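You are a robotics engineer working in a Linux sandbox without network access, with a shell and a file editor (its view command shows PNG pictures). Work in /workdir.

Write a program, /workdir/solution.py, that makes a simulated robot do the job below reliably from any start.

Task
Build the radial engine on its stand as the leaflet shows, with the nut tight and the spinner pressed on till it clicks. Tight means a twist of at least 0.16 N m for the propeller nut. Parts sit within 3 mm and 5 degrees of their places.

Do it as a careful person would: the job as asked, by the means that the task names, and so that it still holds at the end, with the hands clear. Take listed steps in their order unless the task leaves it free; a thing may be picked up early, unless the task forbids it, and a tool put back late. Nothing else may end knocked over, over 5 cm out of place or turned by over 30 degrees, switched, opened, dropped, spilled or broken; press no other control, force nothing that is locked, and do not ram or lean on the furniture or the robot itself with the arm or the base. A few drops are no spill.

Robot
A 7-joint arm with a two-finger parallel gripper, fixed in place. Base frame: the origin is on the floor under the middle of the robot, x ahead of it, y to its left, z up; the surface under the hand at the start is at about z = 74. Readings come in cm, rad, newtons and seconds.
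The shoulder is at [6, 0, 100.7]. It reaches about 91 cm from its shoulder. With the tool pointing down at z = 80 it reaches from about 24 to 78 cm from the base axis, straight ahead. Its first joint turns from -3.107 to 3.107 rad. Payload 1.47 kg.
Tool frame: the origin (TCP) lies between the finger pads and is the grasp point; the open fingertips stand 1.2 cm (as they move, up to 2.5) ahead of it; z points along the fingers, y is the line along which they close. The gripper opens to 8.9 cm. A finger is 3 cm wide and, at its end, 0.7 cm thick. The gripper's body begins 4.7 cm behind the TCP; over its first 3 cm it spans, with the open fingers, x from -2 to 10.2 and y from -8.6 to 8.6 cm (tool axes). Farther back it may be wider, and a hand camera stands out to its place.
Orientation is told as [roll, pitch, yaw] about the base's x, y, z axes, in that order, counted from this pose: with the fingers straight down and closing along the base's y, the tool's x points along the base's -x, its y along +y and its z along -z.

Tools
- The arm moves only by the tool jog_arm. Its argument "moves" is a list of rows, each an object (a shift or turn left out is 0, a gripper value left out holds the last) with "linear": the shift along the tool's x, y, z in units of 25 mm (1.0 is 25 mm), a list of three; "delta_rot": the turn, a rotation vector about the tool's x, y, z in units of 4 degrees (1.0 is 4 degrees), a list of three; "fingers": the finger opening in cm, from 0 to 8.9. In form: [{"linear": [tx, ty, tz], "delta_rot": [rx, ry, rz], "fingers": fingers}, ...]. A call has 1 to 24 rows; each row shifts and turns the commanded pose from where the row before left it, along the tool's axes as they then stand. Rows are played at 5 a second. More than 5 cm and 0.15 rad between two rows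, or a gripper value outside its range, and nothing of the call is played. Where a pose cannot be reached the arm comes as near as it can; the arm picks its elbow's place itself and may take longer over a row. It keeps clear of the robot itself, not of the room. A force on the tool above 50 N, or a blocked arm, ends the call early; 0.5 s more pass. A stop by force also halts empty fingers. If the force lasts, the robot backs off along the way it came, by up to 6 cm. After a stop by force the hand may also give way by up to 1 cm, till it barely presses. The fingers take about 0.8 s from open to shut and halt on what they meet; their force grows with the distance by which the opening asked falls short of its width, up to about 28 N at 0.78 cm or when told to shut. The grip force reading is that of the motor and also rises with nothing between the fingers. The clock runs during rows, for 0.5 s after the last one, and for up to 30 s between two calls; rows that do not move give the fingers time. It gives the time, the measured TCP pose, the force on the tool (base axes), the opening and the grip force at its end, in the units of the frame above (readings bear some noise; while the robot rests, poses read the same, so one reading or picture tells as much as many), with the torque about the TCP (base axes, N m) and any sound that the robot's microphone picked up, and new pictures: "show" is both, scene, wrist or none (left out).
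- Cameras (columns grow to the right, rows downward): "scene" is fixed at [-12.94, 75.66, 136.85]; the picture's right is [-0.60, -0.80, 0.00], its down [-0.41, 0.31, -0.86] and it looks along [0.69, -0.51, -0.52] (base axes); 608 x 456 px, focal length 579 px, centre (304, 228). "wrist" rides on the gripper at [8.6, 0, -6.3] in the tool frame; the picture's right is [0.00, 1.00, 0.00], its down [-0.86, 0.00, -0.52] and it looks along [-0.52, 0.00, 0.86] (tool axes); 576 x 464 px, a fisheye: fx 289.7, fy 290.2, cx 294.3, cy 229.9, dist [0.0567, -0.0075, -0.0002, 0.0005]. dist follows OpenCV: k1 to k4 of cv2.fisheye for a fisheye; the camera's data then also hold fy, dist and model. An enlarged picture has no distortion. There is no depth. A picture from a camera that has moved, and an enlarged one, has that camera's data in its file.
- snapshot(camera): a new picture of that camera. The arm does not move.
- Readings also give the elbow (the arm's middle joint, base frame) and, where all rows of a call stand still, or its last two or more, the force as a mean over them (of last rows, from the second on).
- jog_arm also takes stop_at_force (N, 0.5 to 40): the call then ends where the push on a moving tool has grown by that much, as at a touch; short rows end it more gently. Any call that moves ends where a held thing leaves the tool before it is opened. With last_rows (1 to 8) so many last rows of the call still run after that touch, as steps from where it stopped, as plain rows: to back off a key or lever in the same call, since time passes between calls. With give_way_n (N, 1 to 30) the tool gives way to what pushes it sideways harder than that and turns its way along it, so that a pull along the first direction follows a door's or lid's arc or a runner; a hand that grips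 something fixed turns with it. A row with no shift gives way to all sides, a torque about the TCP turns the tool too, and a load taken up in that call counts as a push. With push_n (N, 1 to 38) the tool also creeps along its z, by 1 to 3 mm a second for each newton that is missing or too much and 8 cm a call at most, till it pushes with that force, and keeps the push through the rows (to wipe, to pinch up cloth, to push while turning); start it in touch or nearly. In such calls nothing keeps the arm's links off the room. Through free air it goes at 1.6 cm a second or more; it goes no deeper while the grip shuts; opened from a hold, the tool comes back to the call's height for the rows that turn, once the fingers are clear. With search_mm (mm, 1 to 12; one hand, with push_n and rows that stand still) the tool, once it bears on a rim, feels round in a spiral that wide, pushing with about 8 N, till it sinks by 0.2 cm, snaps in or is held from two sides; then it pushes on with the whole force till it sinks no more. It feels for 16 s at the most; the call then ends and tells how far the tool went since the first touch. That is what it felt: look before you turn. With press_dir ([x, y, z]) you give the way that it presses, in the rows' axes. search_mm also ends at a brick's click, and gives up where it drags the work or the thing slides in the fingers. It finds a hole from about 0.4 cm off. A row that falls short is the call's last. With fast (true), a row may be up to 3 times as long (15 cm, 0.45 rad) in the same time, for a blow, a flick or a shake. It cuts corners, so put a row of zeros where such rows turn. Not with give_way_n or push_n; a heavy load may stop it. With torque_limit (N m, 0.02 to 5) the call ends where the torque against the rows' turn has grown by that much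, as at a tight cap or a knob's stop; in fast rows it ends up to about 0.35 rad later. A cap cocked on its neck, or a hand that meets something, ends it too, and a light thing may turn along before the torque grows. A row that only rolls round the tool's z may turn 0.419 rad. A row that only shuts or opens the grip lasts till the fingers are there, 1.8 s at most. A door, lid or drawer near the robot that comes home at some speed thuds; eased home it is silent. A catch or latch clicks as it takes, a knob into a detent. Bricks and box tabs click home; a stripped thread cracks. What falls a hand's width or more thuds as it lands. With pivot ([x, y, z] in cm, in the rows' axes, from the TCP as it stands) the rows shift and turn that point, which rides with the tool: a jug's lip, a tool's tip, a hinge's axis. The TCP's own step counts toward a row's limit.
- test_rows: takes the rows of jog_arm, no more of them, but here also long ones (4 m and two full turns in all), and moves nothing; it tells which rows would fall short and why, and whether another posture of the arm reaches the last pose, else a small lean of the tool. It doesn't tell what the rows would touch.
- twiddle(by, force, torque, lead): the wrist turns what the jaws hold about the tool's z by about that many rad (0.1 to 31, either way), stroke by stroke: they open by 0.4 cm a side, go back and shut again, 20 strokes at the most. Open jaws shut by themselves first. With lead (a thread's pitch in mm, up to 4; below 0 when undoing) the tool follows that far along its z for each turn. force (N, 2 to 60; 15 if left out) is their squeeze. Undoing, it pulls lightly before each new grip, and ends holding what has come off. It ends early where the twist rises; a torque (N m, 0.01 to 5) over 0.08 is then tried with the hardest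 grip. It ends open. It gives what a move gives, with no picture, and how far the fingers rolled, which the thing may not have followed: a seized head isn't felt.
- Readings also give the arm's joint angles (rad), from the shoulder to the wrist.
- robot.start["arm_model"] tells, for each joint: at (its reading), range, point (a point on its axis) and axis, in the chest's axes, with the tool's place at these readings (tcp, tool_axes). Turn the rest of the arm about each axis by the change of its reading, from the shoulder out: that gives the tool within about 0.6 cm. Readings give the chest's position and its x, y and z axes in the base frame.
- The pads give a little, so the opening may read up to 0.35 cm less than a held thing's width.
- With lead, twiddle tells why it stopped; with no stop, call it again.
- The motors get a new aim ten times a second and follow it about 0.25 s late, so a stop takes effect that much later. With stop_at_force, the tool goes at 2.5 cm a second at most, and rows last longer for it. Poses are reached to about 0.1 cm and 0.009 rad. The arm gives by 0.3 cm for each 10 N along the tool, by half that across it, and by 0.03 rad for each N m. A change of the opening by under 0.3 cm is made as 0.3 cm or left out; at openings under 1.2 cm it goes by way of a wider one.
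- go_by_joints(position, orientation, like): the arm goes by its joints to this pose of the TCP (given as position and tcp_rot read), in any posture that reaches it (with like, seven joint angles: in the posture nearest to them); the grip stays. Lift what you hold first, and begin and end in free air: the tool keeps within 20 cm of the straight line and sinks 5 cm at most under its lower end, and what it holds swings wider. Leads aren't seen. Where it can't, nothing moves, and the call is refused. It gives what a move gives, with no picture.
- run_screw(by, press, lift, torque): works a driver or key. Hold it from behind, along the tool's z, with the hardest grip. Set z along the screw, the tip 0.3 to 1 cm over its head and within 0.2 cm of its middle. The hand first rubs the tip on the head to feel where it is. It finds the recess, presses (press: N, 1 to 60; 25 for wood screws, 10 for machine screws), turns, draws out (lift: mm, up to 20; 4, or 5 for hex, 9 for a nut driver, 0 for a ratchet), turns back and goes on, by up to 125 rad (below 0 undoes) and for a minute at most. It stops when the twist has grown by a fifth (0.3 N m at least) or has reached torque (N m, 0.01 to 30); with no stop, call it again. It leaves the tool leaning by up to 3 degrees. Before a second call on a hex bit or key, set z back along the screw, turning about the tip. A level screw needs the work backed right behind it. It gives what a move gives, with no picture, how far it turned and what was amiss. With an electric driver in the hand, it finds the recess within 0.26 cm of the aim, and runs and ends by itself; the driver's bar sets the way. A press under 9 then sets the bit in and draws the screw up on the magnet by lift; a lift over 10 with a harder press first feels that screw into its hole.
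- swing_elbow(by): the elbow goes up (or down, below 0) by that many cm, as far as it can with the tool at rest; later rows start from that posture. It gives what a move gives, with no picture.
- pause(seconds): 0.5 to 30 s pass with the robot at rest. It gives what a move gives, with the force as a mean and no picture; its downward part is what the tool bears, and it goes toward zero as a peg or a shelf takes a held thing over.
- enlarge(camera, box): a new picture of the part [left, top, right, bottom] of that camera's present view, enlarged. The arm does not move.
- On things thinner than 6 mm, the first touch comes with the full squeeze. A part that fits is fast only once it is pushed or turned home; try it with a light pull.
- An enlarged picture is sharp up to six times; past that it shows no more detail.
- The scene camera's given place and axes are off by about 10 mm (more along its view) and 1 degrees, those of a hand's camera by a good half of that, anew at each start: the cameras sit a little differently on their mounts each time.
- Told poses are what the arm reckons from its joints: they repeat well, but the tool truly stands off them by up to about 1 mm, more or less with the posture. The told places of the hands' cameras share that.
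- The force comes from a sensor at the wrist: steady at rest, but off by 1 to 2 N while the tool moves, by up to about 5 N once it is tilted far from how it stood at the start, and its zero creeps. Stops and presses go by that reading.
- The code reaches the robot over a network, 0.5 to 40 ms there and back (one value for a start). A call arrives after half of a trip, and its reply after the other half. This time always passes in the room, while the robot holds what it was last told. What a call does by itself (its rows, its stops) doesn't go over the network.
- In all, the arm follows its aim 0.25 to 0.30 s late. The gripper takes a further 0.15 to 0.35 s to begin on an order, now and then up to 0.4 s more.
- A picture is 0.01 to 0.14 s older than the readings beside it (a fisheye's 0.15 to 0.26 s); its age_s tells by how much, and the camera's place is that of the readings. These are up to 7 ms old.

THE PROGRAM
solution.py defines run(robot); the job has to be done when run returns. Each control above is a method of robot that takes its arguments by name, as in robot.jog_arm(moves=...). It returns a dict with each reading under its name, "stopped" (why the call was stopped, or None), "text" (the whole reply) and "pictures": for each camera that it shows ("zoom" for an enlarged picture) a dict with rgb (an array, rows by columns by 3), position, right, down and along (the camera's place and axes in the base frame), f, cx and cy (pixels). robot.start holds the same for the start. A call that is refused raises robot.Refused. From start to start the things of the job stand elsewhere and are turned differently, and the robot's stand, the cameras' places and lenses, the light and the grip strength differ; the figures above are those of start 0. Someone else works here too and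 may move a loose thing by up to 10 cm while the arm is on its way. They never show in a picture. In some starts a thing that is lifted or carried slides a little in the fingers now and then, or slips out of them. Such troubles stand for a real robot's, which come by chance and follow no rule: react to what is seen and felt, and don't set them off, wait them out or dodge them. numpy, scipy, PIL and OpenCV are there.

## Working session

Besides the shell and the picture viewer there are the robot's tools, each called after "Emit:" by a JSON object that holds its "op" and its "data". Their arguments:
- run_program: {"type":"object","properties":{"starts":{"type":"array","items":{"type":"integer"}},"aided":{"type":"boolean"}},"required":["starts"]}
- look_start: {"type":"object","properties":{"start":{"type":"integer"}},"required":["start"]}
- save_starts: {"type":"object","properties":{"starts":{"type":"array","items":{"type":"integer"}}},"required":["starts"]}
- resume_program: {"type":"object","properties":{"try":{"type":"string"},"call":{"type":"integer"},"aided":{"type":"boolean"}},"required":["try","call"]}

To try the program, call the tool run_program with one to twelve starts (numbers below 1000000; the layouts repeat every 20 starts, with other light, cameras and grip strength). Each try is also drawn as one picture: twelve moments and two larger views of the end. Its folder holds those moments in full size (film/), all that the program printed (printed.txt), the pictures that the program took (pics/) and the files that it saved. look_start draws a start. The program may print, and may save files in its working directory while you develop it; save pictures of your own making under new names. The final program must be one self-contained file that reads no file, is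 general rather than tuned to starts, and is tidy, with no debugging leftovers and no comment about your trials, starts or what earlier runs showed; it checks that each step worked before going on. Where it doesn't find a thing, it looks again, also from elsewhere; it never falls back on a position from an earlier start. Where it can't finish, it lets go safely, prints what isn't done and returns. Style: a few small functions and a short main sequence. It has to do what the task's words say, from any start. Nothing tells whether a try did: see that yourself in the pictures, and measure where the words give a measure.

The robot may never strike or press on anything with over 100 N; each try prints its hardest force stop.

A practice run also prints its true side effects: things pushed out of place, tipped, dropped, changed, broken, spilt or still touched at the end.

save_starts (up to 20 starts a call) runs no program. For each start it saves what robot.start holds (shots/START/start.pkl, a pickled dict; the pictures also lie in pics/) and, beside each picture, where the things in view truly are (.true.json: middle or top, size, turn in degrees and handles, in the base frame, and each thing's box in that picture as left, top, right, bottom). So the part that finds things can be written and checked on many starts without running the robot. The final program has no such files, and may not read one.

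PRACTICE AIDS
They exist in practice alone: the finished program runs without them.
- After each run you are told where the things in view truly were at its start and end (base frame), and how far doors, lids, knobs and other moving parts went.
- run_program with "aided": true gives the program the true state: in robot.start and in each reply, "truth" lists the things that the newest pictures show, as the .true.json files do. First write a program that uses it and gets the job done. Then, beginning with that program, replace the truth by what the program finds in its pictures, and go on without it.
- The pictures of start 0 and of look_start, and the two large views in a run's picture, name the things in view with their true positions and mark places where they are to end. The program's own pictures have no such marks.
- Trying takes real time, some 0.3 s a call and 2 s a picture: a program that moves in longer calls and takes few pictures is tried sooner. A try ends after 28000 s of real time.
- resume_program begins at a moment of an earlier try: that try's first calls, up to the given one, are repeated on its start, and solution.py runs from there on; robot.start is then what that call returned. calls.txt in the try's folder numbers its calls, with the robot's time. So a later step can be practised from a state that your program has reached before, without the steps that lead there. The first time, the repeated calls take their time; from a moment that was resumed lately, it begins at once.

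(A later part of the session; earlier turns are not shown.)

View /workdir/runs/060_start93/film.png

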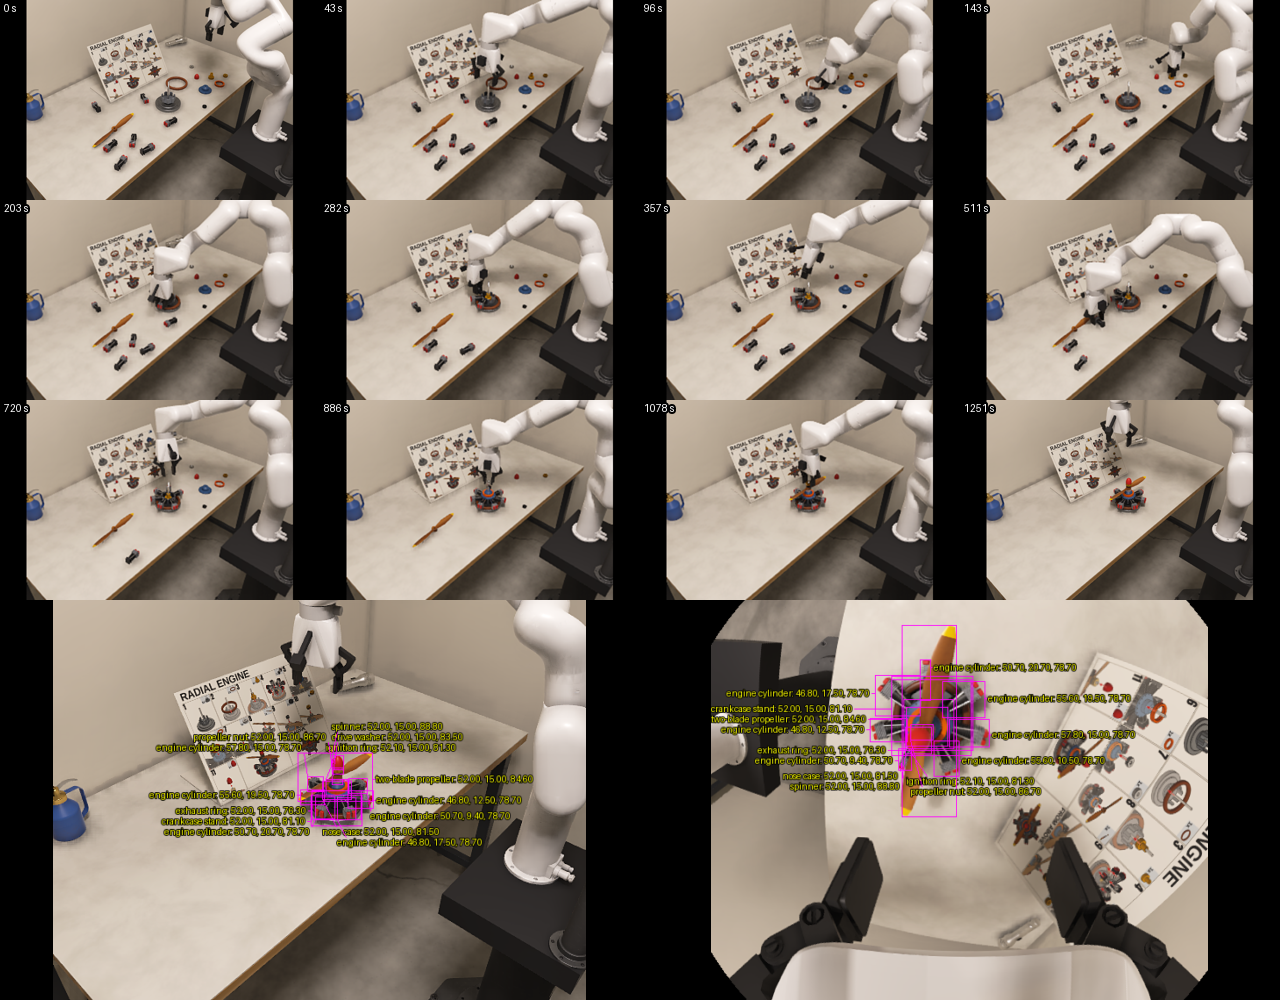

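```bash
cd /workdir; sed -n 420,900p solution.py
```

```text
            inside = view.shows(view.project(apply(pose(change), points)))
            points, directions = points[inside], directions[inside]
            if len(points) < 20:
                return guess, 0.0
        pixels, normals = view.outline(apply(pose(change), points), directions @ pose(change)[:3, :3].T)
        offsets, clear = view.nearest_edges(pixels, normals, width)
        slopes = np.array([((view.project(apply(pose(change + d), points)) - pixels) * normals).sum(1) / 1e-4
                           for d in np.eye(6) * 1e-4])
        weights = clear / (1 + (1.5 * offsets / width) ** 2) / width ** 2
        prior = 1 / np.square(np.maximum(spread, 1e-5))
        change += np.linalg.solve(slopes * weights @ slopes.T + np.diag(prior),
                                  slopes * weights @ offsets - prior * change)
        quality = np.mean(clear * np.exp(-0.5 * (offsets / max(1.2, 0.03 * scale)) ** 2))
    return pose(change), quality


def slide(view, shape, guesses, radius, plane=(0, 0, 1), screens=(), keep=4):
    """Slides the guesses by up to radius (down and across the picture); yields the best, moved within plane."""
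    shrink = min(1.0, 14 / view.scale(guesses[0][:3, 3]))
    small = cv2.resize(view.log, None, fx=shrink, fy=shrink, interpolation=cv2.INTER_AREA)
    dx, dy = (cv2.Sobel(small, cv2.CV_32F, *order) / 4 for order in ((1, 0), (0, 1)))
    strength = np.sqrt((dx ** 2 + dy ** 2).sum(2))
    span = (np.multiply(radius, (1, 1)) * shrink * view.scale(guesses[0][:3, 3])).astype(int) + 1
    maps = []
    for angle in np.arange(8) * PI / 8:
        along = norm(dx * np.cos(angle) + dy * np.sin(angle), axis=2)
        response = ((along / (strength + 1e-6)) ** 4 - 0.25) * strength / (strength + 0.12)
        maps.append(np.pad(cv2.GaussianBlur(response, (0, 0), 0.7), span[:, None]))
    windows = np.lib.stride_tricks.sliding_window_view(np.array(maps), 2 * span + 1, axis=(1, 2))
    peaks = []
    for guess in guesses:
        points, directions = shape.edges(guess, view.eye, screens)
        pixels, normals = view.outline(apply(guess, points), directions @ guess[:3, :3].T)
        inside = view.shows(pixels, 1 / shrink + 1)
        if inside.sum() < 20:
            continue
        marks = np.c_[np.round(heading(normals.T) * 8 / PI) % 8, (pixels[:, ::-1] + 0.5) * shrink]
        marks = np.unique(marks[inside].astype(int), axis=0)
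        score = windows[tuple(marks.T)].sum(0) / np.sqrt(len(marks))
        peaks += [(score[tuple(cell)], guess, (cell - span)[::-1] / shrink)
                  for cell in np.argwhere(score == cv2.dilate(score, np.ones((3, 3))))]
    for _, guess, step in sorted(peaks, key=lambda peak: -peak[0])[:keep]:
        middle = apply(guess, shape.middle)
        ray = view.rays([view.project(middle) + step])[0]
        yield frame(view.eye + ray * ((middle - view.eye) @ plane) / (ray @ plane) - middle) @ guess


def best_fit(view, shape, guesses, radius, spread, axes=np.eye(3), screens=()):
    """The best pose near any of the guesses, and its quality. Guesses slide square to the axes' z."""
    fits = [(guesses[0], 0.0)]
    for span in (radius, np.minimum(radius, 0.6)):
        starts = slide(view, shape, guesses, span, axes[:, 2], screens)
        fits += [refine(view, shape, start, spread, axes, screens, reach=0.12) for start in starts]
        fits.sort(key=lambda fit: -fit[1])
        guesses = [fits[0][0]]
    return fits[0]


def calibrate(views, stands, doubt):
    """Makes the views of the stand agree.

    Returns a correction (of about doubt cm) of the camera's mount, the stand's pose and the error in pixels.
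    """
    marks = np.vstack([Turned.circle(3.3, POST_TOP, 3), Turned.circle(5.5, 1.8, 6), [[0, 0, SHAFT_TOP]] * 8])
    seen = [view.project(apply(stand, marks)) for view, stand in zip(views, stands)]

    def stand(x):
        return frame((x[0], x[1], TABLE + x[2]), (0, 0, x[3]))

    def errors(x):
        misses = [view.project(apply(stand(x), marks), view.pose @ frame(x[4:7], x[7:])) - pixels
                  for view, pixels in zip(views, seen)]
        return np.r_[np.ravel(misses) / 3, x[2] / 0.1, x[4:7] / doubt, x[7:] * 50 / doubt]

    fit = least_squares(errors, np.r_[stands[0][:2, 3], 0, heading(stands[0][:, 0]), np.zeros(6)], loss="soft_l1")
    return frame(fit.x[4:7], fit.x[7:]), stand(fit.x), 3 * np.sqrt(np.mean(fit.fun[:-7] ** 2))


# ---------------------------------------------------------------- the map of the table

def tones(ratio):
    """Lightness and two hues from colours relative to the table top. Hues weigh more: shadows have none."""
    mix = np.array([[0.33, 0.34, 0.33], [4.0, -4.0, 0.0], [1.0, 1.0, -2.0]])
    return ((ratio - 1) @ mix.T).astype(np.float32)


def grid(pose, xs, ys):
    """Points in the xy plane of pose."""
    return apply(pose, np.stack(np.meshgrid(xs, ys, 0, indexing="ij"), -1)[:, :, 0])


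def stitch(views, places, screens, treat):
    """The treated views, laid over the places; each place is taken from the steepest view of it."""
    total, weights = 0, 1e-30
    for view in views:
        pixels = view.project(places)
        usable = view.shows(pixels) & (pixels[..., 1] < view.centre[1] + 40)
        usable &= norm(pixels - view.centre, axis=-1) < 300
        for screen in screens:
            usable[usable] = ~screen.hides(places[usable], view.eye)
        slant = norm(places[..., :2] - view.eye[:2], axis=-1) / (view.eye[2] - TABLE)
        weight = (usable * np.exp(-6 * slant ** 2))[..., None]
        total, weights = total + weight * treat(sample(view.rgb, pixels)), weights + weight
    return (total / weights).astype(np.float32)


def find_front(views):
    """The table's front edge, as a pose whose x points onto the table."""
    middle = np.mean([view.eye for view in views], 0)
    places = grid(shift(middle[0], middle[1], TABLE), *[np.arange(-60, 60, 0.4)] * 2)
    light = np.log(stitch(views, places, [], lambda image: image).mean(2) + 1)
    slopes = np.stack(np.gradient(np.where(light > 0, light, np.nan)), -1)
    steep = norm(slopes, axis=-1) > 0.04
    points, brighter, best = places[steep][:, :2], unit(slopes[steep]), (0, None)
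    for yaw in heading(middle) + np.arange(-1.4, 1.4, 0.005):
        inward, along = turn(z=yaw)[:2, :2].T
        bins = np.arange(0, middle[:2] @ inward, 0.4)
        counts = np.histogram(points[brighter @ inward > 0.9] @ inward, bins)[0]
        counts = counts[1:] + counts[:-1]
        if len(counts) and counts.max() > best[0]:
            best = counts.max(), turn(z=yaw) @ shift(bins[counts.argmax() + 1], middle[:2] @ along, TABLE)
    return best[1] if best[0] > 100 else None


class TableMap:
    """The table from above, without what the screens hide."""
    CELL = 0.2

    def __init__(self, views, front, screens=()):
        self.front = front
        self.places = grid(front @ shift(z=1), np.arange(0.6, 62, self.CELL), np.arange(-70, 70, self.CELL))
        self.tones = stitch(views, self.places, screens, self.against_table)
        self.open = norm(self.places[..., :2] - SHOULDER[:2], axis=-1) < 92

    @staticmethod
    def against_table(image):
        coarse = cv2.resize(image, None, fx=0.25, fy=0.25, interpolation=cv2.INTER_AREA)
        return tones((image + 8.0) / (cv2.resize(cv2.medianBlur(coarse, 29), image.shape[1::-1]) + 8.0))

    def likeness(self, shape, pose):
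        """For each cell, how much it looks like the shape lying there in that pose (up to 1)."""
        points = apply(pose, shape.skin)
        order = np.argsort(points[:, 2])
        cells = np.round(points[order, :2] / self.CELL).astype(int)
        half = np.abs(cells).max() + 6
        window = np.zeros((2 * half + 1, 2 * half + 1), np.float32)
        template = np.dstack([window] * 3)
        template[tuple((cells + half).T)], window[tuple((cells + half).T)] = tones(shape.colours[order]), 1
        template = cv2.GaussianBlur(template, (0, 0), 0.8)
        window = cv2.dilate(window, cv2.getStructuringElement(cv2.MORPH_ELLIPSE, (11, 11)))
        common = sum(cv2.filter2D(self.tones[..., k], -1, template[..., k], borderType=cv2.BORDER_CONSTANT)
                     for k in range(3))
        energy = cv2.filter2D((self.tones ** 2).sum(2), -1, window, borderType=cv2.BORDER_CONSTANT)
        return 2 * common / (energy + (template ** 2).sum())

    def bores(self):
        """For each cell, how much darker it is than all round it."""
        light = cv2.GaussianBlur(self.tones[..., 0], (0, 0), 0.8)
        ring = cv2.circle(np.zeros((9, 9), np.uint8), (4, 4), 4, 1)
        return 4 * (cv2.erode(light, ring) - light)

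    def wipe(self, points, margin=1.0):
        """Takes a known thing off the map."""
        near = norm(self.places - points.mean(0), axis=-1) < 25
        near[near] = cKDTree(points[:, :2]).query(self.places[near][:, :2])[0] < margin
        self.tones[near], self.open[near] = 0, False

    def find(self, shape, rests, count=1, doubted=()):
        """The likeliest poses of a shape in these rests, which it takes off the map; doubted places come last."""
        scores = np.array([self.bores() if shape.pale else self.likeness(shape, rest) for rest in rests])
        best, found = scores.max(0), []
        trust = 0.7 ** sum(norm(self.places[..., :2] - place[:2], axis=-1) < 2 for place in doubted)
        for _ in range(count):
            cell = np.unravel_index((best * (best > 0.55) * trust * self.open).argmax(), best.shape)
            if best[cell] > 0.55 and self.open[cell]:
                place = shift(*self.places[cell][:2], TABLE) @ turn(z=heading(self.front[:, 0]))
                found.append(place @ rests[scores[:, *cell].argmax()])
                self.wipe(apply(found[-1], shape.cloud))
        return found


def raised_points(views):
    """Points well above the table, from features that two views share."""
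    sift, matcher, found = cv2.SIFT_create(), cv2.BFMatcher(), [np.zeros((0, 3))]
    features = []
    for view in views:
        grey = cv2.cvtColor(view.rgb, cv2.COLOR_RGB2GRAY)
        grey = cv2.resize(grey, None, fx=2, fy=2, interpolation=cv2.INTER_CUBIC)
        keys, codes = sift.detectAndCompute(cv2.normalize(grey, None, 0, 255, cv2.NORM_MINMAX), None)
        if len(keys) > 10:
            features.append((view.eye, view.rays([np.divide(key.pt, 2) - 0.25 for key in keys]), codes))
    for (eye, rays, codes), (eye2, rays2, codes2) in combinations(features, 2):
        pairs = [(a.queryIdx, a.trainIdx) for a, b in matcher.knnMatch(codes, codes2, k=2)
                 if a.distance < 0.75 * b.distance]
        if not pairs:
            continue
        one, two = rays[[a for a, _ in pairs]], rays2[[b for _, b in pairs]]
        cross = np.cross(one, two)
        depth = (np.cross(eye2 - eye, two) * cross).sum(1) / np.maximum((cross ** 2).sum(1), 1e-9)
        points = eye + one * depth[:, None]
        good = (np.abs(unit(cross) @ (eye2 - eye)) < 0.5) & (norm(cross, axis=1) > 0.12) & (depth > 15)
        found.append(points[good & (points[:, 2] > TABLE + 2) & (points[:, 2] < TABLE + 32)])
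    return np.vstack(found)


def find_leaflet(views):
    """The leaflet as a block that leans away from the views, or None."""
    points = raised_points(views) - [0, 0, TABLE]
    outward = heading(np.mean([view.eye for view in views], 0))
    best, pose = [], None
    for yaw in outward + np.arange(-1.4, 1.4, 0.01):
        board = turn(z=yaw) @ turn(y=LEAFLET_LEAN)
        local = apply(inv(board), points)
        near = np.abs(local[:, :1] - local[:, 0]) < 0.5
        if near.any() and near.sum(1).max() > len(best):
            best, pose = local[near[near.sum(1).argmax()]], board
    if len(best) < 30:
        return None
    depth, side, _ = np.median(best, 0)
    pose = shift(z=TABLE) @ pose @ shift(depth, side, depth * np.tan(LEAFLET_LEAN))
    across = np.arange(-40, 40, 0.1)
    row = stitch(views, grid(pose @ turn(y=-PI / 2), np.arange(1.5, 9, 0.2), across), [], lambda image: image)
    light = np.log(row.mean(2) + 1)
    darker = np.median(np.minimum(np.roll(light, 4, 1), np.roll(light, -4, 1)) - light, axis=0).clip(0, 0.05)
    rules = (np.abs(across[:, None] - LEAFLET_RULES) < 0.15).any(1)
    return LEAFLET.at(pose @ shift(y=across[np.correlate(darker, rules, "same").argmax()]))


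# ---------------------------------------------------------------- the arm

UPRIGHT = turn(x=PI)
OPEN, PAD, PALM = 8.9, 1.55, 4.75


def fingertip(width):
    """How far the fingertips stand ahead of the TCP."""
    return np.sqrt(5.9 ** 2 - (width / 2 - 0.75) ** 2) - 3.38


def fingers(width):
    """The room that the fingers and their links take up, in the tool's axes."""
    tip, y = fingertip(width), width / 2
    finger = [Block((-PAD, y, tip - 4.1), (PAD, y + 0.75, tip)),
              Block((-0.9, y, tip - 5.3), (0.9, y + 1.5, tip - 0.8)),
              Block((-1.3, y, tip - 7), (1.3, y + 3.3, tip - 4.8)),
              Block((-1.3, 4, tip - 10), (1.3, 5.5 + 0.8 * y, tip - 6.2))]
    return finger + [block.at(turn(z=PI)) for block in finger]


BODY = [Block((-2.9, -5.3, -8), (2.9, 5.3, -PALM)), Block((-3.8, -5.3, -18), (3.8, 5.3, -8)),
        Block((-5.8, -1.9, -12.5), (0, 1.9, -8.4)), Block((7.3, -2.2, -11), (11.5, 2.2, -5.8)),
        Block((0, -1.5, -16), (10, 1.5, -9)), Block((-7, -7, -33), (7, 7, -18))]
SIGHT = Block((2.9, -1.5, -9), (7.3, 1.5, -PALM))  # the camera looks at what is to be taken through here


def posture(pose):
    """Bearing and radius from the shoulder, height, spin of the wrist, and the tool's lean about its x and y."""
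    upright = frame(turn=unit(np.cross(pose[:3, 2], UPRIGHT[:3, 2])) * tilt_between(pose, UPRIGHT)) @ pose
    way = pose[:3, 3] - SHOULDER
    return np.r_[heading(way), norm(way[:2]), pose[2, 3], wrap(heading(way) - heading(upright[:, 0])),
                 turn_between(upright, pose)[:2]]


def posed(bearing, radius, z, spin, roll=0.0, pitch=0.0):
    """The tool pose that has this posture."""
    place = shift(*SHOULDER[:2], z) @ turn(z=bearing) @ shift(radius)
    return place @ turn(z=-spin) @ UPRIGHT @ turn(roll, pitch)


def in_reach(pose, limit=63.0):
    """Whether the wrist joint is within limit of the shoulder, and the hand not too near to it."""
    flange = apply(pose, (0, 0, -24.7)) - SHOULDER
    stretch = norm(flange - 7.6 * unit(flange - (flange @ pose[:3, 2]) * pose[:3, 2]))
    _, radius, _, spin, *_ = posture(pose)
    return stretch < (limit if abs(spin) < 2.6 else 58.0) and min(radius, norm(flange)) > 22


class Arm:
    """Keeps the pose last asked for (aim) and the pose last read (pose)."""

    def __init__(self, robot):
        self.robot, self.mount, self.clicked = robot, np.eye(4), False
        self.note(robot.start)
        self.lens = View(robot.start["pictures"]["wrist"])
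        self.camera = inv(self.pose) @ self.lens.told

    def note(self, reply):
        self.reply, self.width, self.joints = reply, reply["grip_width"], reply["joint angles"]
        self.pose = frame(reply["position"], Rotation.from_euler("xyz", reply["tcp_rot"]).as_rotvec()) @ turn(y=PI)
        self.aim = self.pose
        self.clicked |= bool(re.search("heard:.*(snap|click)", reply["text"]))

    def call(self, control, **arguments):
        try:
            return getattr(self.robot, control)(**arguments)
        except self.robot.Refused as refusal:
            raise Trouble(f"{control} was refused: {refusal}") from None

    def act(self, control, **arguments):
        """Uses a control; returns why it stopped early, if it did."""
        self.note(self.call(control, **arguments))
        return self.reply["stopped"]

    def jog(self, path, **options):
        """Plays one row for each pose; returns why it stopped early, if it did."""
        rows = [{"linear": (apply(inv(a), b[:3, 3]) / 2.5).tolist(),
                 "delta_rot": (np.degrees(turn_between(a, b)) / 4).tolist()} for a, b in chain(self.aim, *path)]
        for first in range(0, len(rows), 24):
            if self.act("jog_arm", moves=rows[first:first + 24], **options):
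                break
        return self.reply["stopped"]

    def move(self, *poses, step=3.0):
        """Goes straight from pose to pose through free air."""
        goal = poses[-1]
        for way in (poses, [goal]):
            if self.jog([pose for a, b in chain(self.aim, *way) for pose in between(a, b, step, 0.14)] + [goal]):
                raise Trouble(self.reply["stopped"])
            if is_near(self.pose, goal, 0.6, 0.06):
                self.aim = frame((goal - self.pose)[:3, 3] / 2) @ self.pose
                self.aim = self.aim @ frame(turn=turn_between(self.pose, goal) / 2)
                return
        raise Trouble("the arm fell short")

    def feel(self, pose, force=5.0, step=0.3, **options):
        """Goes gently towards pose; tells whether it got there without a touch."""
        return not self.jog(between(self.aim, pose, step, 0.02), stop_at_force=force, **options)

    def grip(self, width):
        self.act("jog_arm", moves=[{"fingers": float(np.clip(width, 0, OPEN))}])

    def holds(self):
        return self.width > 0.8 and self.reply["finger_force"] > 8

    def twisted(self, limit):
        """Whether the elbow has swung aside by more than limit, or the wrist has flipped."""
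        return abs(self.joints[0] - posture(self.aim)[0]) > limit or self.joints[5] < -0.5

    def look(self, centre=None, radius=None):
        """A picture from the wrist at rest: all of its view, or enlarged round centre."""
        self.act("pause", seconds=1.0)
        if centre is None:
            return View(self.call("snapshot", camera="wrist")["pictures"]["wrist"], self.mount)
        camera = self.pose @ self.camera
        ball = centre + radius * np.r_[np.eye(3), -np.eye(3)] @ camera[:3, :3].T
        pixels = np.clip(self.lens.project(ball, camera @ self.mount), 0, self.lens.rgb.shape[1::-1])
        box = np.r_[pixels.min(0), pixels.max(0)].tolist()
        return View(self.call("enlarge", camera="wrist", box=box)["pictures"]["zoom"], self.mount)

    def looking_at(self, point, span, yaw, pitch=0.0):
        """The tool pose that has point in the middle of the picture, span from the camera."""
        return frame(point) @ turn(z=yaw) @ UPRIGHT @ turn(y=pitch) @ frame(-apply(self.camera, (0, 0, span)))


# ---------------------------------------------------------------- planning

LIFT, HOVER = 4.2, shift(z=-8)
SAG = 3.0  # how much lower a part may hang if it slides or swings in the fingers


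@dataclass(eq=False)
class Part:
    """grasp is how the part was taken; hold is the tool's pose in its axes as last measured."""
    kind: Kind
    pose: np.ndarray
    grasp: "Grasp" = None
    hold: np.ndarray = None

    def cloud(self):
        return apply(self.pose, self.kind.shape.cloud)

    def toppled(self):
        return self.pose[2, 2] < 0.7

    def load(self, sag=0.0):
        """The room that the part takes up while it is held, in the tool's axes."""
        box = self.kind.shape.box
        return [Block(box.low - (0, 0, sag), box.high).at(inv(self.grasp.tool))]


class Bench:
    """What is known of the table and of the things on it."""

    def __init__(self, bearing):
        self.bearing, self.front, self.leaflet, self.stand = bearing, None, None, None
        self.loose, self.built = [], []
        self.mistakes = []  # parts of the map that a closer look did not bear out
        self.held, self.placed, self.sweeps = None, None, 0

    def mounted(self):
        """The parts on the stand, with the newest one that is not yet checked."""
        return self.built + [self.placed] * (self.placed is not None)

    def engine(self):
        """The stand and what is built on it, as one shape."""
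        members = [(STAND, shift())] + [(part.kind.shape, inv(self.stand) @ part.pose) for part in self.built]
        return Shape([solid.at(pose) for shape, pose in members for solid in shape.solids],
                     np.vstack([apply(pose, shape.ends) for shape, pose in members]), STAND.step)

    def move_stand(self, pose):
        for part in self.mounted():
            part.pose = pose @ inv(self.stand) @ part.pose
        self.stand = pose

    def obstacles(self, without=None):
        """Points on everything that stands on the table."""
        clouds = [part.cloud() for part in self.loose + self.mounted() if part is not without]
        if self.leaflet is not None:
            clouds.append(self.leaflet.points(1.5))
        if self.stand is not None:
            clouds.append(apply(self.stand, STAND.cloud))
        return np.vstack(clouds + [np.zeros((1, 3))])

    def seats(self, kind, grasp):
        """The poses in which a part that is held so may end."""
        seat = self.stand @ shift(z=kind.seat)
        sides = [seat @ turn(z=k * SLOT_ANGLE) for k in range(7)]
        if kind is EXHAUST:
            return [side @ turn(z=-heading(grasp.tool[:, 3])) for side in sides]
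        if kind is CYLINDER:
            slots = [side @ shift(SLOT_RADIUS) for side in sides]
            return [slot for slot in slots if all(distance(slot, part.pose) > 2 for part in self.built)]
        if kind is PROPELLER:
            return [seat @ turn(z=heading(self.front[:, 1]) - heading(seat[:, 0]) + half) for half in (0, PI)]
        return [seat @ yaw for yaw in ALL_ROUND]


def gap(pose, blocks, points):
    """The least distance of the blocks, which ride on pose, from the points."""
    local = apply(inv(pose), points[norm(points - apply(pose, (0, 0, -10)), axis=1) < 28])
    return min(block.gap(local) for block in blocks) if len(local) else np.inf


def is_free(pose, blocks, points, margin):
    """Whether the blocks keep clear of the points and of the table."""
    lowest = min(apply(pose, block.corners())[:, 2].min() for block in blocks)
    return lowest > TABLE + margin / 8 - 0.1 and gap(pose, blocks, points) > margin


def route(arm, goal, points, load):
    """Poses from the arm's aim to goal, round the shoulder and as low as the things in the way allow."""
    start, end = posture(arm.aim), posture(goal)
    wound = arm.joints[4] + arm.joints[6]
    start[3] = wound + wrap(start[3] - wound)
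    if abs(start[3] + wrap(end[3] - start[3])) < PI + 0.1:
        end[3] = start[3] + wrap(end[3] - start[3])
    count = int(np.abs((end - start) / [0.035, 2, np.inf, 0.12, 0.1, 0.1]).max()) + 2
    shares = np.linspace(0, 1, count)
    steps, blocks = start + shares[:, None] * (end - start), BODY + fingers(arm.width) + load
    steps[:, 1] -= np.sin(PI * shares) * max(0, min(start[1], end[1]) - 60) * min(1, count / 15)
    steps[1:-1, 2] = min(start[2], end[2]) if load else steps[1:-1, 2]
    for step in steps[1:-1]:
        while not is_free(posed(*step), blocks, points, 1.5):
            step[2] += 1
    steps[:, 2] = (steps[:, 2] - 2.5 * np.abs(np.arange(count) - np.arange(count)[:, None])).max(1)
    return [posed(*step) for step in steps] + [goal]


def travel(arm, bench, goal):
    arm.move(*route(arm, goal, bench.obstacles(), bench.held.load(SAG) if bench.held else []), step=4.5)


@dataclass
class Grasp:
    """The tool's pose in the axes of a part, the width between the fingers, and their room on each side."""
    tool: np.ndarray
    width: float
    room: float = 0.8

    @property
    def opening(self):
        return min(OPEN, self.width + 2 * self.room)


def mounting_grasps(kind):
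    """From straight above; at the exhaust ring the hand leans outward, to keep clear of the crankcase."""
    if kind is not EXHAUST:
        return [pitched(grip, kind.tips, kind.width, 0.0) for grip in kind.grips]
    return [Grasp(grip @ shift(z=0.7) @ turn(x=-0.2 * unit(grip[:2, 3]) @ grip[:2, 1]) @ UPRIGHT
                  @ shift(z=0.25 - fingertip(kind.width)), kind.width, 0.5) for grip in kind.grips]
```

```bash
cd /workdir; sed -n 900,1447p solution.py
```

```text
def pitched(grip, tips, width, pitch):
    """A grasp with the hand pitched about its closing line and the fingers' lowest edge at the height tips."""
    behind = np.copysign(min(PAD * np.cos(pitch), 0.25 / max(np.tan(abs(pitch)), 1e-6)), pitch)
    corner = shift(np.copysign(PAD, pitch), 0, -fingertip(width))
    return Grasp(grip @ shift(-behind, 0, tips) @ UPRIGHT @ turn(y=pitch) @ corner, width)


def can_take(pose, grasp, points, margin, stretch=63.0):
    """Whether the open hand can come straight down to this grasp on a part at pose."""
    blocks, tool = BODY + [SIGHT] + fingers(grasp.opening), pose @ grasp.tool
    return (in_reach(tool, stretch) and in_reach(shift(z=4) @ tool, stretch) and in_reach(tool @ HOVER, 65)
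            and all(is_free(tool @ shift(z=-back), blocks, points, margin) for back in (0, 2, 4.5, 8)))


def effort(arm, tool):
    """Favours poses near the wrist's present spin and far from its stops."""
    spin = posture(tool)[3]
    return abs(spin - posture(arm.aim)[3]) + 2 * max(0, abs(spin) - 1.5)


def plan_mount(arm, part, points):
    """The easiest grasp in which the part can go straight on to the stand, or None."""
    grasps = sorted(mounting_grasps(part.kind), key=lambda grasp: effort(arm, part.pose @ grasp.tool))
    for margin, grasp in product((1.2, 0.4), grasps):
        if can_take(part.pose, grasp, points, margin):
            return grasp
    return None


def plan_fetch(arm, part, points):
    """The least pitched grasp that gets at the part, if need be askew or with the arm stretched; or None."""
    kind = part.kind
    grips = sorted([(grip, kind.width) for grip in kind.grips] + list(kind.spare),
                   key=lambda grip: effort(arm, part.pose @ grip[0] @ UPRIGHT))
    points = np.vstack([points, part.cloud()])
    reaches = (63, 0), (64.4, 0), (64.4, 0.4), (64.7, 0.8)
    skews = (0, 0.2, -0.2, 0.4, -0.4) if kind is CYLINDER else (0,)
    pitches = 0.0, 0.2, -0.2, 0.4, -0.4, 0.55, 0.7, 0.85, 1.0
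    for (stretch, short), skew, pitch in product(reaches, skews, pitches):
        for (grip, width), room in product(grips, (0.8, 1.4, 3.0)):
            grasp = Grasp(pitched(grip @ turn(z=skew) @ shift(-short), kind.tips, width, pitch).tool, width, room)
            if can_take(part.pose, grasp, points, 0.5, stretch):
                return grasp
    return None


def plan_righting(part, points):
    """A grasp from above on a toppled part, with the camera on the side of its top; or None."""
    width, (x, y, _) = 2 * part.kind.shape.box.high[0], apply(part.pose, (0, 0, 1.25))
    for pitch, side in product((max(part.pose[2, 2], -0.3), 0, 0.2), (0.1, -0.1)):
        yaw = heading(part.pose[:, 2] + side * part.pose[:, 1])
        tips = shift(x, y, TABLE + 0.3 + PAD * abs(pitch)) @ turn(z=yaw) @ UPRIGHT @ turn(y=pitch)
        grasp = Grasp(inv(part.pose) @ tips @ shift(z=-fingertip(width)), width)
        if can_take(part.pose, grasp, points, 0.4, 64.4):
            return grasp
    return None


def as_if_upright(part, grasp):
    """Treats the toppled part as one that is taken with the hand pitched far; put down so, it tips upright."""
    steep = pitched(turn(z=heading(grasp.tool[:, 1]) + PI / 2), 0.25, grasp.width, 1.0)
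    part.pose = part.pose @ grasp.tool @ inv(steep.tool)
    return steep


def plan_grasp(arm, bench, part):
    """A grasp (or None), and whether the part can be mounted in it."""
    points = bench.obstacles(part)
    if part.toppled():
        return plan_righting(part, points), False
    grasp = plan_mount(arm, part, points)
    return grasp or plan_fetch(arm, part, points), grasp is not None


def plan_lift(bench, part):
    """Poses that lift the held part off the table, by a way aside where something overhangs it."""
    tool, points = part.pose @ part.grasp.tool, bench.obstacles()
    above = points[points[:, 2] > part.cloud()[:, 2].max() + 0.5]
    for reach, angle in product(np.arange(0, 8, 1.5), np.arange(12) * PI / 6):
        aside = shift(reach * np.cos(angle), reach * np.sin(angle), 0.8) @ tool
        if (all(gap(shift(z=z) @ aside, part.load(), above) > 0.7 for z in np.arange(6))
                and (not reach or in_reach(shift(z=LIFT) @ aside) and all(
                    gap(pose, BODY + fingers(part.grasp.width) + part.load(), points) > 0.2
                    for pose in between(shift(z=0.8) @ tool, aside, 1, 1)))):
            return shift(z=0.8) @ tool, aside, shift(z=LIFT - 0.8) @ aside
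    return shift(z=0.8) @ tool, shift(z=LIFT) @ tool


def plan_set_down(bench, part, grasp):
    """A free place near the part where it can be put down in this grasp and then taken to be mounted."""
    points = bench.obstacles(part)
    shadows = cKDTree(points[:, :2])
    places = grid(bench.front, np.arange(7, 40, 2.5), np.arange(-50, 50, 2.5)).reshape(-1, 3)
    places = places[np.abs(norm(places[:, :2] - SHOULDER[:2], axis=1) - 50) < 13]
    places = places[shadows.query(places[:, :2])[0] > 4.5]
    places = places[np.argsort(norm(places - part.pose[:3, 3], axis=1))]
    for place, spin in product(places, (0, 0.8, -0.8, 1.6, -1.6, 2.4, -2.4)):
        swing = heading(place - SHOULDER) - heading(part.pose[:3, 3] - SHOULDER) + spin
        pose = frame(place) @ turn(z=heading(part.pose[:, 0]) + swing)
        cloud = apply(pose, part.kind.shape.cloud)
        if (shadows.query(cloud[:, :2])[0].min() > 2.5 and apply(inv(bench.front), cloud)[:, 0].min() > 3
                and can_take(pose, grasp, points, 1.0)
                and any(can_take(pose, other, points, 1.2) for other in mounting_grasps(part.kind))):
            return pose
    raise Trouble(f"no free place for the {part.kind.name}")


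def drop_height(bench, tool):
    """How far over this pose the hand has to let go, so that its body clears the shaft."""
    points = bench.obstacles()
    return next((z for z in np.arange(0, 2, 0.15) if gap(shift(z=z) @ tool, BODY, points) > 0.25), np.inf)


def plan_seat(arm, bench, part):
    """Where the held part is to end."""
    def cost(seat):
        tool = seat @ part.grasp.tool
        return not in_reach(tool), effort(arm, tool) + 20 * drop_height(bench, tool)

    return min(bench.seats(part.kind, part.grasp), key=cost)


# ---------------------------------------------------------------- looking

def work_bearing(scene):
    """The direction from the shoulder to the spot on the table that the scene camera looks at."""
    sight = scene.pose[:3, 2]
    return heading(scene.eye + sight * (TABLE - scene.eye[2]) / sight[2] - SHOULDER)


def withdraw(arm, bench):
    """Takes the hand above the leaflet's height, and the elbow over the line from the shoulder to it."""
    bearing, spin = posture(arm.aim)[0], np.copysign(PI / 2, arm.joints[5] * arm.joints[6])
    goal = posed(bearing, 54, TABLE + 34, spin)
    with suppress(Trouble):
        travel(arm, bench, goal)
    if arm.pose[2, 3] < TABLE + 24:
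        raise Trouble("the hand does not get clear")
    if arm.twisted(0.3):
        angles = Rotation.from_matrix((goal @ turn(y=PI))[:3, :3]).as_euler("xyz")
        with suppress(Trouble):
            arm.act("go_by_joints", position=goal[:3, 3].tolist(), orientation=angles.tolist(),
                    like=[bearing, 0.2, 0, 1.5, 0, 1.4, spin])


def sweep(arm, bench):
    """Pictures along an arc over the table; another arc each time."""
    withdraw(arm, bench)
    bearing, _, _, spin, *_ = posture(arm.aim)
    radius, bench.sweeps, views = (54, 50, 57)[bench.sweeps % 3], bench.sweeps + 1, []
    for offset in np.arange(-2.5, 3) * (0.36 if bearing < bench.bearing else -0.36):
        eye = posed(bench.bearing + offset, radius, TABLE + 39, spin, 0, 0.25)
        travel(arm, bench, eye @ frame(-arm.camera[:3, 3]))
        views.append(arm.look())
    return views


def find_furniture(bench, views):
    front, leaflet = find_front(views), find_leaflet(views)
    if front is None or leaflet is None:
        raise Trouble("the table or the leaflet was not found")
    bench.front, bench.leaflet = front, leaflet


def find_parts(bench, views):
    """Lists the parts that still lie on the table."""
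    screens = [part.kind.shape.box.grown(0.5).at(part.pose)
               for part in bench.mounted() if part.kind is not EXHAUST]
    table = TableMap(views, bench.front, [bench.leaflet] + screens)
    foot = bench.leaflet.points(0.5)
    table.wipe(foot[foot[:, 2] < TABLE + 3], 1.2)
    table.wipe(apply(bench.stand, STAND.cloud), 1.5)
    bench.loose = []
    for kind in PLAINEST_FIRST:
        count = ORDER[len(bench.mounted()):].count(kind)
        doubted = [part.pose[:3, 3] for part in bench.mistakes if part.kind is kind]
        if count:
            poses = table.find(kind.shape, kind.rests(0.8, [0]), count, doubted)
            bench.loose += [Part(kind, pose) for pose in poses]


def measure_stand(arm, bench):
    """Finds the stand exactly and, while it is bare, how the camera truly sits on the hand."""
    centre, side, pictures = apply(bench.stand, (0, 0, 5)), np.sign(posture(arm.aim)[3]), []
    for spin, pitch in ((2.3, -0.3), (1.4, 0.35), (0, 0.2), (-1.4, -0.05), (-2.3, 0.35)):
        pose = arm.looking_at(centre, 24, heading(centre - SHOULDER) - side * spin, pitch)
        if in_reach(pose) and is_free(pose, BODY + fingers(arm.width), bench.obstacles(), 1.0):
            travel(arm, bench, pose)
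            pictures.append(arm.look(centre, 9).picture)
    engine = bench.engine()

    def fit_all(guesses):
        views = [View(picture, arm.mount) for picture in pictures]
        fits = [(view, *best_fit(view, engine, guesses, 2.5, (1, 1, 1, 0.02, 0.02, 0.1))) for view in views]
        fits = sorted((fit for fit in fits if fit[2] > 0.35), key=lambda fit: -fit[2])
        if len(fits) < 3:
            raise Trouble("the stand was not seen well")
        return [fit[:2] for rank, fit in enumerate(fits) if rank < 3 or fit[2] > 0.8 * fits[0][2]]

    stand = fit_all([bench.stand @ turn(z=yaw) for yaw in np.arange(-5, 5) * SLOT_ANGLE / 10])[0][1]
    for _ in range(2):
        correction, stand, error = calibrate(*zip(*fit_all([stand])), 0.001 if bench.mounted() else 0.5)
        arm.mount = arm.mount @ correction
    if error > 3:
        raise Trouble("the views of the stand disagree")
    bench.move_stand(stand)


def take_stock(arm, bench):
    """Finds the table, the leaflet, the stand and the loose parts."""
    views = sweep(arm, bench)
    if not bench.mounted():
        find_furniture(bench, views)
        stands = TableMap(views, bench.front, [bench.leaflet]).find(STAND, [frame()])
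        if not stands:
            raise Trouble("the stand was not found")
        bench.stand = stands[0]
    measure_stand(arm, bench)
    views = [View(view.picture, arm.mount) for view in views]
    if not bench.mounted():
        find_furniture(bench, views)
    find_parts(bench, views)


def fit_part(arm, kind, guesses, radius, spread, axes=np.eye(3)):
    """Looks at a part that is expected near the middle guess; returns its pose and the fit's quality."""
    shape = kind.shape
    centre = apply(guesses[len(guesses) // 2], shape.middle)
    view = arm.look(centre, min(shape.box.high[0], 7) + np.max(radius) + 0.5)
    screens = [block.at(arm.pose) for block in fingers(arm.width)]
    return best_fit(view, shape, guesses, radius, spread, axes, screens)


def yawed(part, span):
    """The part's pose, turned in fine steps by up to span."""
    steps = int(span * part.kind.shape.box.high[0] / 0.3) if part.kind.period else 0
    return [part.pose @ turn(z=span * k / max(steps, 1)) for k in range(-steps, steps + 1)]


def measure_loose(arm, bench, part):
    """Puts the pose of a part that lies on the table right; in doubt it tries every way that the part may lie."""
    kind = part.kind
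    pose, quality = fit_part(arm, kind, yawed(part, 0.8), 2.0, (0.5, 0.5, 0, 0, 0, 0.2 * bool(kind.period)))
    if quality < 0.74 and kind.rolls:
        place = shift(*apply(part.pose, kind.shape.middle)[:2], TABLE)
        guesses = [place @ rest for rest in kind.rests(0.3, [0, *kind.rolls])]
        other = fit_part(arm, kind, guesses, 2.0, (0.5, 0.5, 0, 0, 0, 0.2))
        pose, quality = other if other[1] > max(quality + 0.05, 0.6) else (pose, quality)
    if quality < 0.4:
        bench.mistakes.append(part)
        raise Trouble(f"no {kind.name} where it was expected")
    part.pose = pose


def measure_held(arm, part):
    """Puts the hold right: the part may have slid or swung between the pads, and the ring may have rolled."""
    kind, pads = part.kind, arm.pose @ shift(z=fingertip(arm.width) - 0.7)
    rolls = np.linspace(-0.24, 0.24, 9) if kind is EXHAUST else [0]
    guesses = [pads @ turn(roll, swing) @ inv(pads) @ arm.pose @ inv(part.hold)
               for roll, swing in product(rolls, np.linspace(-0.6, 0.6, 25))]
    spread = 0.3, 0.1, 0.3, 0.01 + 0.05 * (kind is EXHAUST), 0.15, 0.03 * bool(kind.period)
    pose, quality = fit_part(arm, kind, guesses, (1.2, 0.25), spread, arm.pose[:3, :3])
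    if quality < 0.45 or not arm.holds():
        raise Trouble(f"the {kind.name} is not in the hand as it should be")
    part.hold = inv(pose) @ arm.pose


def measure_placed(arm, part):
    """The pose of a part that has been let go on the stand, and the fit's quality."""
    spread = 0.2, 0.2, 0.2, 0.03, 0.03, 0.03 * bool(part.kind.period)
    return fit_part(arm, part.kind, yawed(part, 0.3), 1.0, spread)


# ---------------------------------------------------------------- handling

def approach(arm, bench, part):
    """Comes over the part and measures it; returns a grasp, and whether it serves for mounting."""
    for attempt in range(5):
        if arm.twisted(PI if attempt else 0.8):
            withdraw(arm, bench)
        grasp, direct = plan_grasp(arm, bench, part)
        if grasp is None:
            break
        hover = part.pose @ grasp.tool @ HOVER
        if attempt and is_near(hover, arm.aim, 2.5, 0.3):
            arm.move(hover)
            return grasp, direct
        arm.grip(grasp.opening)
        travel(arm, bench, hover)
        measure_loose(arm, bench, part)
        if attempt and is_near(hover, part.pose @ grasp.tool @ HOVER, 0.2, 0.03):
            return grasp, direct
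    raise Trouble(f"the hand cannot get at the {part.kind.name}")


def take(arm, bench, part, grasp):
    """Goes down gently from over the part and shuts the fingers on it."""
    tool = part.pose @ grasp.tool
    arm.grip(grasp.opening)
    arm.move(tool @ shift(z=-4.5), step=2)
    if not arm.feel(tool, 6, 0.45):
        raise Trouble(f"the fingers met something on the way to the {part.kind.name}")
    arm.grip(0)
    if arm.width < grasp.width - 0.55:
        raise Trouble(f"the {part.kind.name} was missed")
    bench.loose.remove(part)
    bench.held, part.grasp, part.hold = part, grasp, grasp.tool


def let_go(arm, bench, room):
    """Opens the fingers by room on each side and draws them off."""
    arm.grip(arm.width + 2 * room)
    bench.held = None
    arm.move(arm.aim @ shift(z=-3), step=1)


def set_down(arm, bench, part, place):
    """Lowers the held part on to the table, pushes it level if it has swung in the fingers, and lets go."""
    tool = place @ part.grasp.tool
    travel(arm, bench, shift(z=LIFT) @ tool)
    arm.feel(shift(z=-0.1) @ tool, 4)
    for _ in range(3):
        if arm.pose[2, 3] > tool[2, 3] + 0.6:
            arm.feel(tool, 12, 0.15, give_way_n=2)
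    let_go(arm, bench, 0.8)
    part.pose = place
    bench.loose.append(part)
    arm.move(tool @ HOVER)


def pick(arm, bench, kind):
    """Takes a part of that kind in a grasp for mounting, if need be by way of a better place on the table."""
    parts = sorted(bench.loose, key=lambda part: distance(part.pose, bench.stand))
    part = next((part for part in parts if part.kind is kind and plan_grasp(arm, bench, part)[0]), None)
    if part is None:
        raise Trouble(f"no {kind.name} within reach")
    for _ in range(4):
        grasp, direct = approach(arm, bench, part)
        grasp = as_if_upright(part, grasp) if part.toppled() else grasp
        place = None if direct else plan_set_down(bench, part, grasp)
        take(arm, bench, part, grasp)
        arm.move(*plan_lift(bench, part), step=1)
        if direct:
            return part
        set_down(arm, bench, part, place)
    raise Trouble(f"the {kind.name} cannot be taken from above")


def clear_hand(arm, bench):
    """Puts down what the hand holds, and gets the hand into free air."""
    part = bench.held
    with suppress(Trouble):
        arm.act("swing_elbow", by=10)
    if part is None or not arm.holds():
        with suppress(Trouble):
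            let_go(arm, bench, 0.4)
        arm.feel(arm.aim @ shift(z=-5), 15, 0.5)
        return
    bench.placed = None
    if distance(arm.pose, bench.stand @ shift(z=10)) < 14:
        arm.feel(shift(z=max(0, TABLE + SHAFT_TOP + 4 - arm.pose[2, 3])) @ arm.aim, 15)
    now = arm.pose @ inv(part.grasp.tool)
    part.pose = shift(*now[:2, 3], TABLE) @ turn(z=heading(now[:, 0]))
    set_down(arm, bench, part, plan_set_down(bench, part, part.grasp))


# ---------------------------------------------------------------- mounting

THREAD_PITCH_MM, TWIST = 1.25, 0.25


def height(arm, part):
    """How far the held part is above part.pose."""
    return (arm.pose @ inv(part.hold))[2, 3] - part.pose[2, 3]


def sink(arm, part, goal, step=0.15, pushes=8, centre=False):
    """Lowers the held part to the height goal, giving way sideways where it rubs; tells whether it got there."""
    options, stalls = {}, 0
    for _ in range(pushes):
        before, aside = height(arm, part), (part.pose - arm.pose @ inv(part.hold))[:2, 3] * centre
        if before < goal + 0.12 or arm.feel(shift(*aside, goal - before) @ arm.aim, 5.5, step, **options):
            return True
        if not arm.holds():
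            raise Trouble(f"the {part.kind.name} slipped out")
        options, centre, stalls = {"give_way_n": 1}, False, stalls + (before - height(arm, part) < 0.03)
        if stalls == 3:
            break
    return height(arm, part) < goal + 0.2


def lead_in(part):
    """How far beside its place a part is led in: the ring and the cylinders keep away from the crankcase."""
    if part.kind is CYLINDER:
        return (0.07 * part.pose[:3, 0] + 0.05 * unit(SHOULDER - part.pose[:3, 3]))[:2]
    return -2 * (part.pose @ part.hold)[:2, 2] * (part.kind is EXHAUST)


def enter(arm, bench, part):
    """Brings the held part over its place, and a little way on to the shaft or into the slot."""
    def over(z, nudge=(0, 0)):
        return shift(*(nudge + aside), z) @ part.pose @ part.hold

    aside, planned = lead_in(part), part.pose @ part.hold
    rim = (POST_TOP if part.kind is CYLINDER else SHAFT_TOP) - part.kind.seat
    travel(arm, bench, over(rim + SAG))
    for nudge in [(0, 0)] * 2 + [(0.15 * np.cos(a), 0.15 * np.sin(a)) for a in np.arange(6) * 2.4]:
        measure_held(arm, part)
        tool = part.pose @ part.hold
        if tilt_between(tool, planned) > 0.15 or drop_height(bench, tool) > drop_height(bench, planned) + 0.4:
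            raise Trouble(f"the {part.kind.name} has slid in the fingers")
        arm.move(over(rim + 0.8, nudge))
        arm.move(over(rim + 0.3, nudge))
        if sink(arm, part, max(rim - 0.9, 0.3), pushes=4):
            return
        arm.move(shift(z=rim + 0.5 - height(arm, part)) @ arm.aim, over(rim + 1.5), step=0.5)
    raise Trouble(f"the {part.kind.name} does not go in")


def lower(arm, bench, part):
    """Takes the held part down until it bears on its seat, or as far as the shaft lets the hand go."""
    drop = drop_height(bench, part.pose @ part.hold)
    for goal, step in ((2, 0.5), (0.6, 0.3), (0.2, 0.15)):
        if not sink(arm, part, drop + goal, step, centre=part.kind is EXHAUST and goal < 2):
            raise Trouble(f"the {part.kind.name} sticks")
    if not drop and arm.feel(shift(z=-0.6 - height(arm, part)) @ arm.aim, 4, 0.1):
        raise Trouble(f"the {part.kind.name} finds no seat")


def mount(arm, bench, part):
    """Puts the held part in its place (the nut and the spinner as far as they slide), and draws the hand off."""
    kind = part.kind
    part.pose = plan_seat(arm, bench, part)
    enter(arm, bench, part)
    bench.placed = part
    if kind in (NUT, SPINNER):
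        arm.feel(shift(z=-height(arm, part)) @ arm.aim, 4, 0.15)
    else:
        lower(arm, bench, part)
    let_go(arm, bench, 0.25)
    arm.feel(shift(z=5 if kind is CYLINDER else max(3, TABLE + SHAFT_TOP + 4 - arm.aim[2, 3])) @ arm.aim, 15, 0.5)
    arm.grip(OPEN)


def over_shaft(bench, z, spin):
    """The upright tool on the shaft's axis, z above the table."""
    return posed(*posture(bench.stand @ shift(z=z))[:3], spin)


def tighten(arm, bench):
    """Screws the nut down until it bears with the twist."""
    tool = over_shaft(bench, NUT.seat + 0.6 + fingertip(NUT.width), 0.5)
    arm.grip(NUT.width + 1.2)
    travel(arm, bench, shift(z=3) @ tool)
    for _ in range(8):
        arm.move(tool)
        if "torque asked" in (arm.act("twiddle", by=14, lead=THREAD_PITCH_MM, torque=TWIST) or ""):
            arm.move(shift(z=4) @ arm.aim)
            return arm.grip(OPEN)
    raise Trouble("the nut does not get tight")


def click_on(arm, bench):
    """Presses on the spinner's tip with the end of one finger until it clicks.

    The loose spinner leans where the finger drifts, so the finger is steered along the shaft's axis,
    and round it once the push is firm.
    """
    tool = over_shaft(bench, SPINNER.seat + SPINNER.shape.box.high[2] + fingertip(0), 0) @ shift(y=0.35)
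    arm.grip(0)
    travel(arm, bench, shift(z=2) @ tool)
    arm.move(shift(z=0.6) @ tool)
    for step in range(40):
        firm = norm(arm.reply["force"]) > 28
        aside = (tool - arm.pose)[:2, 3] + 0.15 * firm * np.array([np.cos(0.7 * step), np.sin(0.7 * step)])
        goal = shift(*0.7 * aside, 0 if firm else -0.15) @ arm.aim
        if arm.clicked or arm.pose[2, 3] < tool[2, 3] - 0.5 or arm.jog([goal]):
            break
    arm.move(shift(z=4) @ arm.aim)
    arm.grip(OPEN)
    if not arm.clicked:
        raise Trouble("the spinner does not click")


def inspect(arm, bench, part):
    """Checks that the part sits right, in doubt from more sides; if it does not, the hand takes it back."""
    middle, fits = apply(part.pose, part.kind.shape.middle), []
    for spin in (None, 1.2, -1.2):
        if spin or distance(arm.aim, part.pose) > 18:
            travel(arm, bench, arm.looking_at(middle, 26, heading(middle - SHOULDER) - (spin or 0), 0.2))
        pose, quality = measure_placed(arm, part)
        if quality > 0.5 and is_near(pose, part.pose, 0.28, 0.075):
            return
        fits.append((pose, quality))
    pose, quality = max(fits, key=lambda fit: fit[1])
    if quality < 0.45:
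        bench.placed = None
    elif part.kind not in (NUT, SPINNER):
        part.pose, bench.placed = pose, None
        bench.loose.append(part)
        arm.grip(part.grasp.width + 1)
        travel(arm, bench, part.pose @ part.grasp.tool @ shift(z=-10))
        take(arm, bench, part, Grasp(part.grasp.tool, part.grasp.width, 0.4))
    raise Trouble(f"the {part.kind.name} does not sit right")


# ---------------------------------------------------------------- the job

def install(arm, bench, kind):
    """One step of the leaflet: mounts a part of that kind, fastens it if need be, and checks it."""
    if bench.placed is None:
        mount(arm, bench, pick(arm, bench, kind))
    if kind is NUT:
        tighten(arm, bench)
    if kind is SPINNER:
        click_on(arm, bench)
    inspect(arm, bench, bench.placed)
    bench.built, bench.placed = bench.mounted(), None


def persist(arm, bench, kind):
    """Installs a part; after trouble it empties the hand, takes stock anew and tries again."""
    for attempt in range(8):
        try:
            if attempt:
                clear_hand(arm, bench)
            if attempt or not bench.built:
                take_stock(arm, bench)
            return install(arm, bench, kind)
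        except Trouble as trouble:
            print(f"Trouble: {trouble}")
    raise Trouble("too many tries")


def run(robot):
    arm, bench = Arm(robot), Bench(work_bearing(View(robot.start["pictures"]["scene"])))
    try:
        for kind in ORDER:
            persist(arm, bench, kind)
        print("The engine is built.")
    except Trouble:
        print("Not mounted:", ", ".join(kind.name for kind in ORDER[len(bench.built):]))
        with suppress(Trouble):
            clear_hand(arm, bench)
    with suppress(Trouble):
        withdraw(arm, bench)
```

```bash
cd /workdir; cat dev/show.py; for s in $(seq 91 102); do echo "== $s: $(grep swing_elbow runs/060_start$s/calls.txt | tr '\n' ';')"; done; ls runs/060_start93/pics | head -8; ls runs/060_start93/pics | wc -l
```

```text
from fits import *
ims=[]
for a in sys.argv[1:]:
    run,sel=a.split(':'); R=records(run)
    for s in sel.split(','):
        ims+=[draw(r) for r in R if (str(r['pic'])==s if s.isdigit() else s in r['name'])]
ims=ims[:12]; n=len(ims)
sheet(ims,min(n,3 if n<=6 else 4),'/workdir/v/a.png',0.9 if n<=6 else 0.65)
== 91: 72 143.1 s swing_elbow;
== 92: 
== 93: 164 284.1 s swing_elbow;348 624.5 s swing_elbow;
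== 94: 305 512.1 s swing_elbow;
== 95: 254 425.3 s swing_elbow;397 697.9 s swing_elbow;
== 96: 
== 97: 210 363.1 s swing_elbow;
== 98: 295 501.7 s swing_elbow;
== 99: 
== 100: 149 263.7 s swing_elbow;
== 101: 71 139.2 s swing_elbow;
== 102: 
000_scene.json
000_scene.png
000_wrist.json
000_wrist.png
006_wrist.json
006_wrist.png
010_wrist.json
010_wrist.png
180
```

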